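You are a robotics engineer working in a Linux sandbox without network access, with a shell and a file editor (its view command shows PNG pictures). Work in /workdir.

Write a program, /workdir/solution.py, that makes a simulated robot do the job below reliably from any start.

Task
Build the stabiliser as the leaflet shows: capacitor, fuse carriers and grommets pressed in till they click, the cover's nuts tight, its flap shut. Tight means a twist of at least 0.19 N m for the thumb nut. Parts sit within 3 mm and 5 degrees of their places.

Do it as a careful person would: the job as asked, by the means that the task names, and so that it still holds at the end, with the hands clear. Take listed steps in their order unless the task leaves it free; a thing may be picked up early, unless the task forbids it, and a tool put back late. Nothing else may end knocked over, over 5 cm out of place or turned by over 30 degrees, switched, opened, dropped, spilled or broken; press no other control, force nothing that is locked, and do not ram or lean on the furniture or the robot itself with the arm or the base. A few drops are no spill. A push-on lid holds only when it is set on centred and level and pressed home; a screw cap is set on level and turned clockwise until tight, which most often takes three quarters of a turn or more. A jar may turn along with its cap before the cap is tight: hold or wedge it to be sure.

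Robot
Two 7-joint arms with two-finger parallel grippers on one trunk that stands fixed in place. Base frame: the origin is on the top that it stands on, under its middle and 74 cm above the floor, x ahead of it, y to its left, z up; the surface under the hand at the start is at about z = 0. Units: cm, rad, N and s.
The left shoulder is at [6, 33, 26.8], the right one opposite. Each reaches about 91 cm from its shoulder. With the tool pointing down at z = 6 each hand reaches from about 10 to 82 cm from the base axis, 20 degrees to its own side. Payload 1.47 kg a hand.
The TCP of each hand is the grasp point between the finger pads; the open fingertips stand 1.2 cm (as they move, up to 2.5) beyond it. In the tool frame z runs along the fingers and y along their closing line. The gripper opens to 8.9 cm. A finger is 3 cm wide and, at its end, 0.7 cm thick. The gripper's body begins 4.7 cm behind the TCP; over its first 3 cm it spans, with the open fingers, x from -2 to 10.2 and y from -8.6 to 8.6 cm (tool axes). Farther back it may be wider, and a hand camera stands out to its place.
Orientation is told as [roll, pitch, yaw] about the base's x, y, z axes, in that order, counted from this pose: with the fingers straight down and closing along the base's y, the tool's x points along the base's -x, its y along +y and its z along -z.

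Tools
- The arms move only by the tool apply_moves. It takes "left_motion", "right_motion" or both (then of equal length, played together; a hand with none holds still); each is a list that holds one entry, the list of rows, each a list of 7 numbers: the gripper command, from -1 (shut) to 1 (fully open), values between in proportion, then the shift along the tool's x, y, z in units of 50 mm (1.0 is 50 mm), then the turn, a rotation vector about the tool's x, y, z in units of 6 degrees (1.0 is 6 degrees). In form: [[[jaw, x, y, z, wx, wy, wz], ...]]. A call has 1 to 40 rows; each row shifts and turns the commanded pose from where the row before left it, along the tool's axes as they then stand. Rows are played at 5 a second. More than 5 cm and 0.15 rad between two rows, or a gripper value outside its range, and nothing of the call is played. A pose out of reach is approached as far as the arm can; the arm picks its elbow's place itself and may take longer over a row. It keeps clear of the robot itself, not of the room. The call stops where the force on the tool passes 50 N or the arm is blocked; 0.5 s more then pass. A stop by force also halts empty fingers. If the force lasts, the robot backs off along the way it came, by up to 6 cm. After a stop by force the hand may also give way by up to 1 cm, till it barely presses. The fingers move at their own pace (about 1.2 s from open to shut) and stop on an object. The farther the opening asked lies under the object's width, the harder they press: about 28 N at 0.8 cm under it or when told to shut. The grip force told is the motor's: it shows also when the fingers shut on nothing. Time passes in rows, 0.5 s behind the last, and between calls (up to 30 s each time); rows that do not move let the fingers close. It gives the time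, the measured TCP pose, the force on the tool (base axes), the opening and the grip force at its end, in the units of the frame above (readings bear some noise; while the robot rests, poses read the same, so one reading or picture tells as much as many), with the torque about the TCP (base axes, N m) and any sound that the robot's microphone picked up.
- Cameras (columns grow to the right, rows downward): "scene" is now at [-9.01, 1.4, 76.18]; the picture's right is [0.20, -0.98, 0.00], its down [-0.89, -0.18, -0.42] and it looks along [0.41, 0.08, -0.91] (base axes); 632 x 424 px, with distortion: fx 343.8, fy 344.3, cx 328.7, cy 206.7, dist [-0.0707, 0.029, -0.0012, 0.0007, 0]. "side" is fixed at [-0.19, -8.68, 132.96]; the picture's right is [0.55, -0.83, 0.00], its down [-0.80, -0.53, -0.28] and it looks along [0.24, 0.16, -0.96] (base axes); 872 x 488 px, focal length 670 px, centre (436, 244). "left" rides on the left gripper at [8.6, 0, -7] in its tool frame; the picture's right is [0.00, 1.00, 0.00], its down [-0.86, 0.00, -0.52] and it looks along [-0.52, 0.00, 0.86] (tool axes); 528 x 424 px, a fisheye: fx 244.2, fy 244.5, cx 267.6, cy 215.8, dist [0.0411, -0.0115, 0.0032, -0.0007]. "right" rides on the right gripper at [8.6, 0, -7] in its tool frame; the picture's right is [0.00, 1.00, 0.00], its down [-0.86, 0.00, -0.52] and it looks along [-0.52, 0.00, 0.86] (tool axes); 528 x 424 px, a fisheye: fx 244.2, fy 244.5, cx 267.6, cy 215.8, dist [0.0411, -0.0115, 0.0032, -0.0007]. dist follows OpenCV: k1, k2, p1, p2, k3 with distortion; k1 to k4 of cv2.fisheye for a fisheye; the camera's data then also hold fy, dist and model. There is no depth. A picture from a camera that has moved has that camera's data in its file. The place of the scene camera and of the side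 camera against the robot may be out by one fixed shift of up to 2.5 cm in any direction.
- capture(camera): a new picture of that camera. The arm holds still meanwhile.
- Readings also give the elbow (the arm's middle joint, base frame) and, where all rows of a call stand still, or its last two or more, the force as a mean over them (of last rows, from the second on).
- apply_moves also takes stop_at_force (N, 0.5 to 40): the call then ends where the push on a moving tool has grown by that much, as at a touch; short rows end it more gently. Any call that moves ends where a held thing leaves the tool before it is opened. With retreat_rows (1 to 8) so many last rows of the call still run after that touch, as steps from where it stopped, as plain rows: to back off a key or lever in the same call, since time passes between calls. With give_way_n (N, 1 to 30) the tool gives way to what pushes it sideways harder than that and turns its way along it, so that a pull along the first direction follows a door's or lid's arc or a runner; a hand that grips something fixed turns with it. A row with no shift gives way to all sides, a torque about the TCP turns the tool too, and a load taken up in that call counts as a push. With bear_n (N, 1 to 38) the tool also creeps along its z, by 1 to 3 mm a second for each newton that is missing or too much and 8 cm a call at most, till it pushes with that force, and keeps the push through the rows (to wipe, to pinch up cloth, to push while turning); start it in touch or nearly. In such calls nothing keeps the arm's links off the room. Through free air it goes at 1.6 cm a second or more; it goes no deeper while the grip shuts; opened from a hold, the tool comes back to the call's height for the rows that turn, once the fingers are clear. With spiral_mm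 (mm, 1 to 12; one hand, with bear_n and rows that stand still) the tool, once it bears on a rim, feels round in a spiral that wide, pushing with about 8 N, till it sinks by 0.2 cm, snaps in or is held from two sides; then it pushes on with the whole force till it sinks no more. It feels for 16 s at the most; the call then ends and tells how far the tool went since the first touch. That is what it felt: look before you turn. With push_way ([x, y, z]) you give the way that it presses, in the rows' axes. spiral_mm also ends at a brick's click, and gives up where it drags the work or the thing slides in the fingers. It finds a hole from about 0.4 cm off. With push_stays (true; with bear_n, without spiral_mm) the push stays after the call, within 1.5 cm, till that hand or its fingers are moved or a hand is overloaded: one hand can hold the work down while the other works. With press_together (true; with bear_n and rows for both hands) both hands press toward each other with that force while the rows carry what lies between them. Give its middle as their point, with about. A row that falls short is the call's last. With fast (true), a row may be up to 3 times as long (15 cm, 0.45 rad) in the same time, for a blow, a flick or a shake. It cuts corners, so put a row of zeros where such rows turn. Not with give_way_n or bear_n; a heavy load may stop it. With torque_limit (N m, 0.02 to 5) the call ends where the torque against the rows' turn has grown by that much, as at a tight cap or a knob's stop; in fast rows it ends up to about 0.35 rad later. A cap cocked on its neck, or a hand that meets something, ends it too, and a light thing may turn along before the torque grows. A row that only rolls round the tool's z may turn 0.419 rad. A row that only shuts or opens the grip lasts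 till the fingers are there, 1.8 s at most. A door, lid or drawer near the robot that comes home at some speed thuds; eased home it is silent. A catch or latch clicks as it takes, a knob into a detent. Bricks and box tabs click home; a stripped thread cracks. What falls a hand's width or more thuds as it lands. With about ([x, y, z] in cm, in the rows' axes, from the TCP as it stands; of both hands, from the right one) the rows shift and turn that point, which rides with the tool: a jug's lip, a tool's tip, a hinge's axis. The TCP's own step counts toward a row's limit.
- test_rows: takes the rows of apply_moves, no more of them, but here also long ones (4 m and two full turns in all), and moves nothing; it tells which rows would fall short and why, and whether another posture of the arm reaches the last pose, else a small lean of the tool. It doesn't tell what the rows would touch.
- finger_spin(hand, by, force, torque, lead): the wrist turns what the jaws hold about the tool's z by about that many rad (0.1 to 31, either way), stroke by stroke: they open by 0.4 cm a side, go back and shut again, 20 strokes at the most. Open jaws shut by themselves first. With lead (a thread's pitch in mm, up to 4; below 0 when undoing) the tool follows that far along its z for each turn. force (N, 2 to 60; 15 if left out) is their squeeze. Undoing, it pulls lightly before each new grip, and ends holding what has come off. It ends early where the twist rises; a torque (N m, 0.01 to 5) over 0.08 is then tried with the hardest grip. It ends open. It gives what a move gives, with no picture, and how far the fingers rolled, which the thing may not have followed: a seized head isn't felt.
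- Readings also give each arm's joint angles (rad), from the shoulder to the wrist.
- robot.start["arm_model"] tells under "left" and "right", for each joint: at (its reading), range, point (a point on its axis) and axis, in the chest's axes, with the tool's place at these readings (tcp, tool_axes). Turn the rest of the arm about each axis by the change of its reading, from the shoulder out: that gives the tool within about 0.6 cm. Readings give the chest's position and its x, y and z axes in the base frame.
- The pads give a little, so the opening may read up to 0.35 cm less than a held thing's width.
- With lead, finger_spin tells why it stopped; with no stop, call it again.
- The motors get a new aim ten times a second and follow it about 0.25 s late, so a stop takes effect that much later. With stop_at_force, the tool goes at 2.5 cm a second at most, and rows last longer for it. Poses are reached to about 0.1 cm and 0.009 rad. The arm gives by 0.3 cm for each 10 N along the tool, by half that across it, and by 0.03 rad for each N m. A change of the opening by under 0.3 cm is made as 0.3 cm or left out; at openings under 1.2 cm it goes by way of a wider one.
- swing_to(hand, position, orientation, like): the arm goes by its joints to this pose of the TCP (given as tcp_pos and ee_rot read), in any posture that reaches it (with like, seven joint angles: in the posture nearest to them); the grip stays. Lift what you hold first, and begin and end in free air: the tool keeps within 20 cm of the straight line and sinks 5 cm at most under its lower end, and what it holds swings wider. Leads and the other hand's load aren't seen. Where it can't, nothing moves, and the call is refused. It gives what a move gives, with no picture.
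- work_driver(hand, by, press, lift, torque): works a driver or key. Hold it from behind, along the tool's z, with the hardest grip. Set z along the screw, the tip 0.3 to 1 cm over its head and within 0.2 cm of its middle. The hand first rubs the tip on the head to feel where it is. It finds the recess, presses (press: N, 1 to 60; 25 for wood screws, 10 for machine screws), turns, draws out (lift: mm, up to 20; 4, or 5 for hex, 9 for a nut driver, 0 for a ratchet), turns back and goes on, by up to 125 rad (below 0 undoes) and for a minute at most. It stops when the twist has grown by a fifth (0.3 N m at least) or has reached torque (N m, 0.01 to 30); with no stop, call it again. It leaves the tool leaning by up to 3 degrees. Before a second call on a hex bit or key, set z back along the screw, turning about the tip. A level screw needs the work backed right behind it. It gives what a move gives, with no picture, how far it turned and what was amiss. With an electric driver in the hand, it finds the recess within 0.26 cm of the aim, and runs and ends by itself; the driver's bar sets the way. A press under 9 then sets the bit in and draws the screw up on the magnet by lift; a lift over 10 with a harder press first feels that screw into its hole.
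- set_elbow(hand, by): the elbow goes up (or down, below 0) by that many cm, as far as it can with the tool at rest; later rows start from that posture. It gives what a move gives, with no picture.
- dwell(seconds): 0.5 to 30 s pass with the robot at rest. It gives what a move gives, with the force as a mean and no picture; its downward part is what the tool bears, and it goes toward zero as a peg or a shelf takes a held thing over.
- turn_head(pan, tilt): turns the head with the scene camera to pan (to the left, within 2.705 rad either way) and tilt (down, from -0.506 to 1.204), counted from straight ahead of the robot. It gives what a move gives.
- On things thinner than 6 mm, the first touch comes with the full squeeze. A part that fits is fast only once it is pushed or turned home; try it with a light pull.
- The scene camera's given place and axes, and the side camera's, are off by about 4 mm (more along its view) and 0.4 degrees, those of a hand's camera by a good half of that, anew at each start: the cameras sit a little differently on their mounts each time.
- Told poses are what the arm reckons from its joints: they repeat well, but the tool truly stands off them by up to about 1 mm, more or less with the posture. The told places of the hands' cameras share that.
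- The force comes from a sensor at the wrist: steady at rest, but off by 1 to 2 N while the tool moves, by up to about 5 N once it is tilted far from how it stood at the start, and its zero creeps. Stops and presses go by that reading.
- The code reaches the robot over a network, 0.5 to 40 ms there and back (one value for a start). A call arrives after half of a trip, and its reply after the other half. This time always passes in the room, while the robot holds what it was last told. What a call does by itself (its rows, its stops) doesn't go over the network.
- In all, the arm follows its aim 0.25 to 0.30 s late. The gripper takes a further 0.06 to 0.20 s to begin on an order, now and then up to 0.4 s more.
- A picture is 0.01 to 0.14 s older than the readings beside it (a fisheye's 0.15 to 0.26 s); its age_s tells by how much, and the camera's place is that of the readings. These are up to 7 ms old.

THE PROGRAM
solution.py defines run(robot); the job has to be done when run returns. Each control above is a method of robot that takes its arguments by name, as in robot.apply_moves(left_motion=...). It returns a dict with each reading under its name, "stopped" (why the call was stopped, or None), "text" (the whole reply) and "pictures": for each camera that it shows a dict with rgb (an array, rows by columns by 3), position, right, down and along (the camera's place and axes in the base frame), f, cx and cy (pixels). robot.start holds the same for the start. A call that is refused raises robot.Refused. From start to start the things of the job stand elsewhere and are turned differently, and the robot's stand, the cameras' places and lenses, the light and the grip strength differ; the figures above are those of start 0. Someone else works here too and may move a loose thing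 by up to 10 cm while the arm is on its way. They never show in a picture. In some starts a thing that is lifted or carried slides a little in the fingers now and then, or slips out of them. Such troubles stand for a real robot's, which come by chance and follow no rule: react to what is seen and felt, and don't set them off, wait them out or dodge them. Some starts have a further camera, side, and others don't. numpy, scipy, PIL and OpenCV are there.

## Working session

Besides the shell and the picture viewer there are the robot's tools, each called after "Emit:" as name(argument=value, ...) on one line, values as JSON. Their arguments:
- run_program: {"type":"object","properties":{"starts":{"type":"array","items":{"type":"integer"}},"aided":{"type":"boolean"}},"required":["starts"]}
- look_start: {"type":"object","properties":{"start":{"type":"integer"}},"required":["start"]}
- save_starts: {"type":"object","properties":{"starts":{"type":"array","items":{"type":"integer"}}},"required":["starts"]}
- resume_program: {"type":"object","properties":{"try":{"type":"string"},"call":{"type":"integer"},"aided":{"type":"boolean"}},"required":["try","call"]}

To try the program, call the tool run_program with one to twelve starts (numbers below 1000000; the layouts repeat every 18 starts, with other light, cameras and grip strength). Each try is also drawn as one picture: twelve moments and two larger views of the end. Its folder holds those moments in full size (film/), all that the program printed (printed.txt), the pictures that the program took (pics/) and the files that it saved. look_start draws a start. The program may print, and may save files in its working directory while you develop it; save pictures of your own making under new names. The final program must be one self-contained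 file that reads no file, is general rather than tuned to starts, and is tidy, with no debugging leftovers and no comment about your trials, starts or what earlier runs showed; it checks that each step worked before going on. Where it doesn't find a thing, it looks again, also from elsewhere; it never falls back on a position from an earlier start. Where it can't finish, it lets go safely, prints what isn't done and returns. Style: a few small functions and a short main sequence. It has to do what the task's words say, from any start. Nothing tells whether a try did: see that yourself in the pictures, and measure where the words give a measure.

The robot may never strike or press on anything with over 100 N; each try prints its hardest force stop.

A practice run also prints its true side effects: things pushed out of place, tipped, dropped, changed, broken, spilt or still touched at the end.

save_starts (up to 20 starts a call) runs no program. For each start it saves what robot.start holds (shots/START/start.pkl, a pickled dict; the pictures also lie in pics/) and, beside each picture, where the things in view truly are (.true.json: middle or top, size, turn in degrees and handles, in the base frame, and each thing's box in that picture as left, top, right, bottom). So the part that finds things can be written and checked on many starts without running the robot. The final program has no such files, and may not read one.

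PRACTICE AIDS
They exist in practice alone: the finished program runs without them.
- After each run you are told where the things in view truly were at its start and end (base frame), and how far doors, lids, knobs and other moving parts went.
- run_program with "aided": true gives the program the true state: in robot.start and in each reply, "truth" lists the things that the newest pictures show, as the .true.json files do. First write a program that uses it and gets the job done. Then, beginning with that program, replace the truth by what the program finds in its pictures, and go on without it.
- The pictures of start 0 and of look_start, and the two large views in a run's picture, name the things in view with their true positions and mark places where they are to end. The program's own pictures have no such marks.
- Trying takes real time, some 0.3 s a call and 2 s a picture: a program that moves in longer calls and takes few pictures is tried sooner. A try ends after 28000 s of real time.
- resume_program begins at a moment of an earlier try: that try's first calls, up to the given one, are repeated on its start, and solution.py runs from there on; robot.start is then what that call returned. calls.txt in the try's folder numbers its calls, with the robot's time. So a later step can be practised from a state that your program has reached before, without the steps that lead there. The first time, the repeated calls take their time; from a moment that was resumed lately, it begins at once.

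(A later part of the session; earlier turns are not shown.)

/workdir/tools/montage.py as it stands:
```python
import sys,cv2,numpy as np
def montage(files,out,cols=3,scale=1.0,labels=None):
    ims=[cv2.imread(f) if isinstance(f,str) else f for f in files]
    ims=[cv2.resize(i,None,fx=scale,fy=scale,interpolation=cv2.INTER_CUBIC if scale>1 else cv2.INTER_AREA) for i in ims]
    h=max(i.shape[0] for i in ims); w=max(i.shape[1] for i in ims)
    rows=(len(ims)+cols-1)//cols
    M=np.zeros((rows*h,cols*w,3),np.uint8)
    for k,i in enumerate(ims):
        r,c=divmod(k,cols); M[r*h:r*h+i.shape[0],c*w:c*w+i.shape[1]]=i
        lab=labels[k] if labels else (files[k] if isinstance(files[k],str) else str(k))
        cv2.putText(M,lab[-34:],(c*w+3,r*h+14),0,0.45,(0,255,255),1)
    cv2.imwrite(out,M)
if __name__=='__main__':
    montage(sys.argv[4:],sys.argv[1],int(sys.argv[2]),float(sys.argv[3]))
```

```bash
cd /workdir; cut -c1-720 runs/010*/printed.txt | sed 's/stopped=None \[\]//; s/the force on the tool changed by as much as was asked; the *c*//' | grep -v ^swing | head -18;  python3 tools/montage.py v/m.png 4 0.9 $(ls runs/010*/pics/*right.png | sed -n '2,5p;$p') runs/008_start7/pics/0{45,47,52}_right.png; ls runs/008_start7/pics/ | grep png | tr '\n' ' '
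```

```text
go right [ 45.5  -12.4    2.79] {} t=273.5 p=[45.5, -12.4, 2.82] rot=[0.0, 0.002, -0.785] F=[-0.1, 0.2, 0.0] T=[-0.03, -0.02, 0.01] w=0.0 gf=22.6 
   TRUE [([33.3, 9.8, 7.9], -12.0, 0, [7.2, 8.6], None), ([29.1, -8.9, 8.0], -36.0, 0, [7.3, 8.7], None)]
go right [29.18 -8.9   8.  ] {'stop_at_force': 3} t=286.1 p=[29.22, -8.87, 11.11] rot=[0.0, -0.001, 1.359] F=[-0.2, 0.0, 0.9] T=[-0.06, 0.02, 0.0] w=0.0 gf=21.8 stopped=stopped in row 15 (right hand): []
   TRUE [([33.3, 9.8, 7.9], -12.0, 0, [7.2, 8.6], None), ([29.1, -8.9, 8.0], -36.0, 0, [7.3, 8.7], None)]
['time_s: 288.1', 'right_tcp_pos: [29.21, -8.87, 11.11]', 'right_ee_rot: [0.0, -0.001, 1.359]', 'right_force: [0.2, 0.2, -0.1]', 'right_mean force: [0.26, 0.2, 0.03]', 'right_wrist_torque: [-0.03, 0.04, 0.0]', 'right_gripper_width: 0.0', 'right_gripper_force: 22.7', 'right_joint angles: [0.717, -0.264, 0.091, 2.684, 0.037, 0.719, 2.56]', 'right_elbow: [3.7, -34.4, 56.51]', 'chest position: [-0.01, 0.01, 26.79]', 'chest axes: [[1.0, 0.0, 0.0], [0.0, 1.0, 0.0], [0.0, 0.0, 1.0]]', 'head pan, tilt: [0.03, 1.065]', 'fingers rolled: 0.0', 'strokes: 0', 'stopped: the jaws are shut, and hold nothing']
   TRUE [([33.3, 9.8, 7.9], -12.0, 0, [7.2, 8.6], None), ([29.1, -8.9, 8.0], -36.0, 0, [7.3, 8.7], None)]
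   TRUE [([31.2, 0.4, 4.1], -103.0, 0, [0.0, 8.2], None)]
go right [29.21 -8.87 11.11] {} t=288.9 p=[29.21, -8.87, 11.11] rot=[0.0, -0.001, 1.359] F=[0.3, 0.2, 0.0] T=[-0.03, 0.05, 0.02] w=0.0 gf=23.1 
go right [29.21 -8.87 11.11] {} t=290.6 p=[29.23, -8.88, 11.11] rot=[0.0, -0.002, 1.267] F=[-0.5, 0.3, 0.2] T=[-0.04, -0.05, 0.0] w=0.0 gf=22.7 
   TRUE [([33.3, 9.8, 7.9], -12.0, 0, [7.2, 8.6], None), ([29.1, -8.9, 8.0], -36.0, 0, [7.3, 8.7], None)]
   TRUE [([31.2, 0.4, 4.1], -103.0, 0, [0.0, 8.2], None)]
go right [29.21 -8.87 11.11] {} t=292.4 p=[29.22, -8.87, 11.11] rot=[0.0, -0.002, 1.185] F=[-0.2, 0.3, 0.2] T=[-0.03, -0.03, 0.01] w=0.0 gf=22.9 
   TRUE [([33.3, 9.8, 7.9], -12.0, 0, [7.2, 8.6], None), ([29.1, -8.9, 8.0], -36.0, 0, [7.3, 8.7], None)]
   TRUE [([31.2, 0.4, 4.1], -103.0, 0, [0.0, 8.2], None)]
go right [29.21 -8.87 11.11] {} t=294.2 p=[29.12, -8.9, 11.13] rot=[0.0, -0.002, 1.092] F=[0.2, 0.2, 0.0] T=[-0.04, 0.05, 0.01] w=0.0 gf=22.9 
   TRUE [([33.3, 9.8, 7.9], -12.0, 0, [7.2, 8.6], None), ([29.1, -8.9, 8.0], -36.0, 0, [7.3, 8.7], None)]
   TRUE [([31.2, 0.4, 4.1], -103.0, 0, [0.0, 8.2], None)]
go right [29.21 -8.87 11.11] {} t=296.1 p=[29.13, -8.9, 11.13] rot=[0.0, -0.002, 1.092] F=[-0.1, 0.1, -0.1] T=[-0.01, -0.01, 0.0] w=4.0 gf=0.1 
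000_left.png 000_right.png 000_scene.png 000_side.png 002_scene.png 003_right.png 004_scene.png 009_right.png 017_right.png 020_right.png 027_right.png 028_scene.png 034_right.png 038_right.png 040_right.png 045_right.png 050_right.png [ WARN:0@0.045] global loadsave.cpp:275 findDecoder imread_('runs/008_start7/pics/047_right.png'): can't open/read file: check file path/integrity
[ WARN:0@0.045] global loadsave.cpp:275 findDecoder imread_('runs/008_start7/pics/052_right.png'): can't open/read file: check file path/integrity
Traceback (most recent call last):
  File "/workdir/tools/montage.py", line 14, in <module>
    montage(sys.argv[4:],sys.argv[1],int(sys.argv[2]),float(sys.argv[3]))
    ~~~~~~~^^^^^^^^^^^^^^^^^^^^^^^^^^^^^^^^^^^^^^^^^^^^^^^^^^^^^^^^^^^^^^
  File "/workdir/tools/montage.py", line 4, in montage
    ims=[cv2.resize(i,None,fx=scale,fy=scale,interpolation=cv2.INTER_CUBIC if scale>1 else cv2.INTER_AREA) for i in ims]
         ~~~~~~~~~~^^^^^^^^^^^^^^^^^^^^^^^^^^^^^^^^^^^^^^^^^^^^^^^^^^^^^^^^^^^^^^^^^^^^^^^^^^^^^^^^^^^^^^^
cv2.error: OpenCV(4.12.0) /io/opencv/modules/imgproc/src/resize.cpp:4208: error: (-215:Assertion failed) !ssize.empty() in function 'resize'
```

```bash
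cd /workdir; ls; ls runs; wc -l dev/*.py
```

```text
dev
pics
runs
shots
solution.py
start0
tools
v
002_start0
003_start7
004_start7
005_start7
006_start7
007_start7
008_start7
009_start7
010_start7
   48 dev/cam.py
   43 dev/kin.py
   71 dev/lib.py
   72 dev/meas.py
  234 total
```

```bash
cd /workdir; cat dev/lib.py dev/kin.py dev/cam.py
```

```text
import numpy as np, os, sys, time, pickle, cv2
from scipy.spatial.transform import Rotation as Rot
R0=np.diag([-1.,1,-1])
def rz(d): return Rot.from_euler('z',d,degrees=True).as_matrix()
def ry(d): return Rot.from_euler('y',d,degrees=True).as_matrix()
def rx(d): return Rot.from_euler('x',d,degrees=True).as_matrix()
def ori(yaw,pitch=0,roll=0): return rz(yaw)@ry(pitch)@rx(roll)@R0
class Arm:
    def __init__(s,robot,h):
        s.robot=robot;s.h=h;s.r=robot.start;s.p,s.R=s.read();s.jaw=np.clip(s.r[h+'_gripper_width']/8.9*2-1,-1,1) if s.r[h+'_gripper_force']<3 else -1
    def read(s): return np.array(s.r[s.h+'_tcp_pos']), Rot.from_euler('xyz',s.r[s.h+'_ee_rot']).as_matrix()@R0
    def __getitem__(s,k): return s.r.get(s.h+'_'+k)
    def brief(s):
        r=s.r;h=s.h
        extra=[l for l in r['text'].split('\n') if not l.startswith(('left_','right_','chest','head','time_s','left joints allow','right joints allow'))]
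        extra=[e[:260] for e in extra if not e.startswith(('stopped in','hardest','stops so'))]
        return f"t={r.get('time_s')} p={s['tcp_pos']} rot={s['ee_rot']} F={s['force']} T={s['wrist_torque']} w={s['gripper_width']} gf={s['gripper_force']} stopped={str(r['stopped'])[:90]} {extra}"
    def rows(s,p,R,step=3,rstep=0.13,jaw=None):
        jaw=s.jaw if jaw is None else jaw
        rv=Rot.from_matrix(s.R.T@R).as_rotvec()
        n=int(max(1,np.ceil(np.linalg.norm(p-s.p)/step),np.ceil(np.linalg.norm(rv)/rstep)))
        rows=[];Rc=s.R
        for i in range(n):
            rows.append([float(x) for x in [jaw,*(Rc.T@(p-s.p)/n/5),*(np.degrees(rv)/n/6)]]); Rc=Rc@Rot.from_rotvec(rv/n).as_matrix()
        return rows
    def go(s,p=None,R=None,w=None,step=3,rstep=0.13,hold=0,quiet=False,**kw):
        p=s.p if p is None else np.array(p,float); R=s.R if R is None else R
        if w is not None: s.jaw=float(np.clip(w/8.9*2-1,-1,1))
        rows=s.rows(p,R,step,rstep)+[[float(s.jaw),0,0,0,0,0,0]]*hold
        for i in range(0,len(rows),40):
            s.r=s.robot.apply_moves(**{s.h+'_motion':[rows[i:i+40]]},**kw)
        s.p,s.R=p,R
        if s.r['stopped'] or 'out of reach' in s.r['text'] or 'bear_n' in kw: s.p,s.R=s.read()
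        if not quiet: print('go',s.h,np.round(p,2),kw,s.brief())
        return s.r
    def swing(s,p,R,**kw):
        s.r=s.robot.swing_to(hand=s.h,position=[float(x) for x in p],orientation=[float(x) for x in Rot.from_matrix(R@R0).as_euler('xyz')],**kw)
        s.p,s.R=np.array(p,float),R
        print('swing',s.h,np.round(p,2),s.brief(),s['joint angles'])
    def snap(s):
        c=s.robot.capture(camera=s.h); s.truth=c.get('truth'); return c['pictures'][s.h]
    def look(s,target,dist,yaw,pitch,off=0):
        """camera looks at target from dist; pitch 31 = camera straight down"""
        R=ori(yaw,pitch); a=R@ry(off)@np.array([-.517,0,.856])
        p=np.array(target)-dist*a-R@np.array([8.6,0,-7])
        return p,R
def things(truth,name): return [t for t in truth if t['name']==name]
from kin import Chain
def goto(A,p,R,high=24):
    if not hasattr(A,'ch'): A.ch=Chain(A.robot.start,A.h)
    p=np.array(p,float)
    q,e=A.ch.solve(p,R)
    if e>1e-2: print('unreachable',p,e); return False
    qn=np.array(A['joint angles'])
    if abs(q-qn).max()<0.7 and np.linalg.norm(p-A.p)<10: A.go(p,R,hold=2,quiet=True); return True
    if A.p[2]<high: A.go([*A.p[:2],high],quiet=True)
    top=np.array([*p[:2],max(high,p[2])]); q,e=A.ch.solve(top,R)
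    try: A.swing(top,R,like=[float(x) for x in q])
    except A.robot.Refused as ex: print('refused',ex); return False
    A.go(p,R,hold=2,quiet=True); return True
def survey(A,c,dist,yaws,pitches,zmin,off=8):
    for yaw in yaws:
        for pitch in pitches:
            p,Q=A.look(c,dist,yaw,pitch,off); p[2]=max(p[2],zmin)
            if goto(A,p,Q): A.snap()

def tip(w): return -3.3+np.sqrt(5.8**2-(w/2-.8)**2)
def show(A,name):
    print('   TRUE',[(t['centre'],t.get('yaw'),t.get('tilt'),t.get('foot_top_z'),t.get('now')) for t in A.r.get('truth',[]) if t['name']==name])
C7=np.array([31.236,.529,0])+rz(-102.33)@[.1,0,0]; Y7=-102.33
def c7(x,y,z): return C7+rz(Y7)@[x,y,z]
import numpy as np, cv2
from scipy.spatial.transform import Rotation as Rot
class Chain:
    def __init__(s,start,h):
        m=start['arm_model'][h]; s.q0=np.array(m['at']); s.lim=np.array(m['range'])
        o=np.array(start['chest position'])
        s.pt=np.array(m['point'])+o; s.ax=np.array(m['axis']); s.ax/=np.linalg.norm(s.ax,axis=1)[:,None]
        s.tcp=np.array(m['tcp'])+o; s.R=np.array(m['tool_axes']).T
        s.sign=np.sign(s.ax[0,2])
    def fk(s,q):
        R=np.eye(3);t=np.zeros(3);P=np.zeros((7,3));A=np.zeros((7,3))
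        for i in range(7):
            P[i]=R@s.pt[i]+t;A[i]=R@s.ax[i]
            R=R@cv2.Rodrigues(s.ax[i]*(q[i]-s.q0[i]))[0]; t=P[i]-R@s.pt[i]
        return R@s.tcp+t,R@s.R,P,A
    def ik(s,p,R,q,rest=None,n=60):
        q=np.array(q,float)
        for it in range(n):
            p1,R1,P,A=s.fk(q)
            e=np.r_[(p-p1)/30,cv2.Rodrigues(R@R1.T)[0].ravel()]
            J=np.r_[np.cross(A,p1-P).T/30,A.T]
            Ji=J.T@np.linalg.inv(J@J.T+1e-4*np.eye(6))
            g=np.zeros(7); g[2]=-q[2]*.3
            g+=np.clip(s.lim[:,0]+.4-q,0,None)-np.clip(q-s.lim[:,1]+.4,0,None)
            d=Ji@e+(np.eye(7)-Ji@J)@g*(it<n-8)
            d*=min(1,.4/max(abs(d).max(),1e-9))
            q=np.clip(q+d,s.lim[:,0]+.02,s.lim[:,1]-.02)
            if abs(d).max()<1e-3: break
        return q,np.linalg.norm(e)
    def solve(s,p,R):
        w=p-20*R[:,2]-s.pt[0]; phi=np.arctan2(w[1],w[0]); yaw=np.arctan2(R[1,1],R[0,1])-np.pi/2
        q7=(phi-yaw)%(2*np.pi)-np.pi
        return s.ik(p,R,[s.sign*phi,0,0,1.5,0,1.5,s.sign*np.clip(q7,-2.8,2.8)])
if __name__=='__main__':
    import pickle,time
    from lib import ori
    np.set_printoptions(precision=2,suppress=True)
    st=pickle.load(open('shots/0/start.pkl','rb'))
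    for h in('left','right'):
        c=Chain(st,h); print(c.fk(np.zeros(7)))
        t=time.time()
        for y in (0,45,90,180,-90,-45): print(y,*c.solve(np.array([30,0,10.]),ori(y,20)))
        print(time.time()-t)
import numpy as np, cv2, json, glob
from scipy.spatial.transform import Rotation as Rot
from scipy.optimize import least_squares
class View:
    def __init__(s,pic):
        s.rgb=pic['rgb']; s.pos0=np.array(pic['position'],float)
        R=np.array([pic['right'],pic['down'],pic['along']],float).T
        u,_,vt=np.linalg.svd(R); s.R0=u@vt
        s.f=np.array([pic['f'],pic.get('fy',pic['f'])]); s.c=np.array([pic['cx'],pic['cy']])
        s.k=np.array(pic.get('dist',np.zeros(5)),float); s.fish=pic.get('model')=='fisheye'
        s.fix(np.zeros(6))
    def fix(s,e):
        s.pos=s.pos0+s.R0@e[:3]; s.R=s.R0@Rot.from_rotvec(e[3:6]).as_matrix(); return s
    def project(s,P):
        q=(np.asarray(P,float)-s.pos)@s.R
        r=np.hypot(q[...,0],q[...,1])+1e-12
        if s.fish:
            t=np.arctan2(r,q[...,2]); t2=t*t;k=s.k
            d=t*(1+t2*(k[0]+t2*(k[1]+t2*(k[2]+t2*k[3]))))
            xy=q[...,:2]*(d/r)[...,None]
        else:
            x,y=q[...,0]/q[...,2],q[...,1]/q[...,2];r2=x*x+y*y;k=s.k
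            g=1+r2*(k[0]+r2*(k[1]+r2*k[4]))
            xy=np.stack([x*g+2*k[2]*x*y+k[3]*(r2+2*x*x),y*g+k[2]*(r2+2*y*y)+2*k[3]*x*y],-1)
        return xy*s.f+s.c
    def ray(s,uv):
        xy=(np.asarray(uv,float)-s.c)/s.f; d=np.hypot(xy[...,0],xy[...,1])+1e-12;t=d.copy();k=s.k
        for _ in range(8):
            t2=t*t; t=d/(1+t2*(k[0]+t2*(k[1]+t2*(k[2]+t2*k[3]))))
        q=np.concatenate([xy*(np.sin(t)/d)[...,None],np.cos(t)[...,None]],-1)
        return q@s.R.T
    def onz(s,uv,z):
        d=s.ray(uv); return s.pos+d*((z-s.pos[2])/d[...,2])[...,None]
    def sample(s,P,interp=cv2.INTER_CUBIC):
        uv=s.project(P).astype(np.float32); return cv2.remap(s.rgb,uv[...,0],uv[...,1],interp)
    def plane(s,o,ex,ey,hx,hy,res):
        xs=np.arange(-hx,hx+res/2,res);ys=np.arange(hy,-hy-res/2,-res)
        return s.sample(np.array(o)+xs[None,:,None]*np.array(ex)+ys[:,None,None]*np.array(ey))
def load(f):
    d=json.load(open(f[:-4]+'.json')); d['rgb']=cv2.imread(f)[:,:,::-1].copy(); return View(d)
def grid(im,hx,hy,res,ox=0,oy=0,step=1):
    im=np.ascontiguousarray(im[:,:,::-1]); o=im.copy()
    for x in np.arange(np.ceil((ox-hx)/step)*step,ox+hx,step):
        u=int(round((x-ox+hx)/res)); cv2.line(o,(u,0),(u,im.shape[0]),(0,255,255),1); cv2.putText(im,'%g'%x,(u+2,im.shape[0]-4),0,0.4,(0,255,255),1)
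    for y in np.arange(np.ceil((oy-hy)/step)*step,oy+hy,step):
        v=int(round((oy+hy-y)/res)); cv2.line(o,(0,v),(im.shape[1],v),(0,255,255),1); cv2.putText(im,'%g'%y,(2,v-2),0,0.4,(0,255,255),1)
    return cv2.addWeighted(im,0.8,o,0.2,0)
def gam(im,g=0.65): return (255*(im/255.)**g).astype(np.uint8)
```

```bash
cd /workdir; cat dev/meas.py; cat tools/truth.py; cat tools/montage.py
```

```text
import sys; sys.path[:0]=['/workdir/dev','/workdir/tools']
from cam import *; from lib import rz,ry,rx
from montage import montage
np.set_printoptions(precision=3,suppress=True,linewidth=160)
def V(run,n,e=None):
    v=load(glob.glob(f'/workdir/runs/{run:03d}_*/pics/{n:03d}_*.png')[0])
    return v.fix(e) if e is not None else v
def tri(vs,uvs):
    A=0;b=0
    for v,uv in zip(vs,uvs):
        d=v.ray(uv);M=np.eye(3)-np.outer(d,d);A=A+M;b=b+M@v.pos
    return np.linalg.solve(A,b)
def slots(v,C,Q):
    g=v.rgb.astype(np.float32).mean(2);out=[]
    bh=cv2.morphologyEx(g,cv2.MORPH_CLOSE,np.ones((11,11)))
    m=((g<0.55*bh)&(bh>90)).astype(np.uint8)
    n,lab,st,ce=cv2.connectedComponentsWithStats(m)
    for j in range(1,n):
        if 10<st[j,4]<250:
            mm=cv2.dilate((lab==j).astype(np.uint8),np.ones((3,3)))>0
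            w=np.clip(1-g/bh-0.15,0,0.5)*mm; yy,xx=np.nonzero(mm); c=np.array([(w[mm]*xx).sum(),(w[mm]*yy).sum()])/w.sum()
            p=Q.T@(v.onz(c,2.9)-C)
            if min(abs(p[0]+6),abs(p[0]+2))<.7 and abs(abs(p[1])-1.4)<.7: out.append((c,int(p[0]>-4)*2+int(p[1]>0)))
    return out
def calib(vs,C,yaw):
    obs=[(v,c,k) for v in vs for c,k in slots(v,C,rz(yaw))]
    S0=np.array([[-6,-1.4,0],[-6,1.4,0],[-2,-1.4,0],[-2,1.4,0]])
    def res(x):
        for v in vs:v.fix(x[:6])
        S=S0@rz(x[9]).T+x[6:9]
        return np.concatenate([v.project(S[k])-c for v,c,k in obs]+[x[:3]*.3,x[3:6]*20])
    r=least_squares(res,np.r_[np.zeros(6),C[:2],2.9,yaw],loss='soft_l1',f_scale=.5); res(r.x)
    print(len(obs),r.x,np.sqrt(np.mean(r.fun**2))); return r.x
def seg(a,b,sp=.6,trim=.1):
    a=np.array(a,float);b=np.array(b,float);L=np.linalg.norm(b-a);d=(b-a)/L;return a+d*trim,b-d*trim
def line(a,b,n,trim=.12):
    a,b=seg(a,b,trim=trim);t=np.linspace(0,1,n+1)[:,None];p=a+t*(b-a);return np.stack([p[:-1],p[1:]],1)
def circ(c,r,n=16):
    t=np.linspace(0,2*np.pi,n,endpoint=False);u=np.stack([np.cos(t),np.sin(t),0*t],1);w=np.stack([-np.sin(t),np.cos(t),0*t],1)*r*np.pi/n*.6
    return np.stack([c+r*u-w,c+r*u+w],1)
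def rect(c,hx,hy,nx,ny,trim=.12):
    p=[np.array(c)+[a*hx,b*hy,0] for a,b in((-1,-1),(1,-1),(1,1),(-1,1),(-1,-1))]
    return np.concatenate([line(p[i],p[i+1],(nx,ny)[i%2],trim) for i in range(4)])
def search(v,S,reach,pol=None):
    if not hasattr(v,'g'): v.g=cv2.GaussianBlur(v.rgb.astype(np.float32),(0,0),.5)
    uv=v.project(S);d=uv[:,1]-uv[:,0];L=np.linalg.norm(d,axis=1)+1e-9;n=np.stack([-d[:,1],d[:,0]],1)/L[:,None]
    m=v.project(S.mean(1));o=np.arange(-reach-1,reach+1.01,.5)
    G=m[:,None,None]+np.linspace(-.5,.5,5)[None,:,None,None]*d[:,None,None]+o[None,None,:,None]*n[:,None,None]
    G=G.reshape(len(S)*5,len(o),2).astype(np.float32)
    I=cv2.remap(v.g,G[...,0],G[...,1],cv2.INTER_CUBIC).reshape(len(S),5,len(o),3).mean(1)
    D=I[:,2:]-I[:,:-2];g=np.linalg.norm(D,axis=2)
    if pol is not None: g=np.where(pol[:,None]==0,g,np.maximum(0,-D.sum(2)*pol[:,None]/1.7))
    o=o[1:-1];k=(g*np.exp(-.5*(o/reach)**2))[:,1:-1].argmax(1)+1;i=np.arange(len(S))
    a,b,c=g[i,k-1],g[i,k],g[i,k+1];ok=(b>=a)&(b>=c)&(b>4)&(L>1)&(m[:,0]>5)&(m[:,0]<522)&(m[:,1]>5)&(m[:,1]<350)&(np.hypot(*(m-v.c).T)<265)
    off=o[k]+.25*(a-c)/np.minimum(a-2*b+c,-1e-6)
    return m+n*off[:,None],n,ok*np.minimum(1,b/15)
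def fit(vs,model,x0,reaches=(5,3,2,1.5,1.5),pol=None,pre=None,prior=None):
    x=np.array(x0,float)
    for reach in reaches:
        if pre:pre(x)
        S=model(x);M=[search(v,S,reach,pol) for v in vs]
        def res(x):
            if pre:pre(x)
            P=model(x).mean(1)
            return np.concatenate([((v.project(P)-m)*n).sum(1)*w for v,(m,n,w) in zip(vs,M)]+[(x-x0)*.3 if prior is None else prior(x)])
        r=least_squares(res,x,loss='cauchy',f_scale=reach/4);x=r.x
    return x
def draw(v,S,h=None,s=4):
    uv=v.project(S);c=uv.reshape(-1,2).mean(0);h=h or int(abs(uv-c).max()+12)
    A=np.array([[s,0,s*(h-c[0])],[0,s,s*(h-c[1])]]);im=gam(cv2.warpAffine(v.rgb,A,(int(2*h*s),int(2*h*s)),flags=cv2.INTER_CUBIC))[:,:,::-1].copy()
    for a,b in uv@A[:,:2].T+A[:,2]: cv2.line(im,tuple(np.round(a*16).astype(int).tolist()),tuple(np.round(b*16).astype(int).tolist()),(0,0,255),1,cv2.LINE_AA,4)
    return im
import json,glob,sys,pickle
for s in range(18):
    seen={}
    for f in glob.glob(f'shots/{s}/pics/*.true.json'):
        for t in json.load(open(f))['things']:
            seen[(t['name'],tuple(t['centre']))]=t
    st=pickle.load(open(f'shots/{s}/start.pkl','rb'))
    print('==',s,list(st['pictures']),st['left_tcp_pos'],st['right_tcp_pos'])
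    for k in sorted(seen):
        t=seen[k]
        print('  ',t['name'],t['centre'],t.get('size',''),t.get('yaw',''),t.get('tilt',''),t.get('now',''), t.get('pivot',''))
import sys,cv2,numpy as np
def montage(files,out,cols=3,scale=1.0,labels=None):
    ims=[cv2.imread(f) if isinstance(f,str) else f for f in files]
    ims=[cv2.resize(i,None,fx=scale,fy=scale,interpolation=cv2.INTER_CUBIC if scale>1 else cv2.INTER_AREA) for i in ims]
    h=max(i.shape[0] for i in ims); w=max(i.shape[1] for i in ims)
    rows=(len(ims)+cols-1)//cols
    M=np.zeros((rows*h,cols*w,3),np.uint8)
    for k,i in enumerate(ims):
        r,c=divmod(k,cols); M[r*h:r*h+i.shape[0],c*w:c*w+i.shape[1]]=i
        lab=labels[k] if labels else (files[k] if isinstance(files[k],str) else str(k))
        cv2.putText(M,lab[-34:],(c*w+3,r*h+14),0,0.45,(0,255,255),1)
    cv2.imwrite(out,M)
if __name__=='__main__':
    montage(sys.argv[4:],sys.argv[1],int(sys.argv[2]),float(sys.argv[3]))
```

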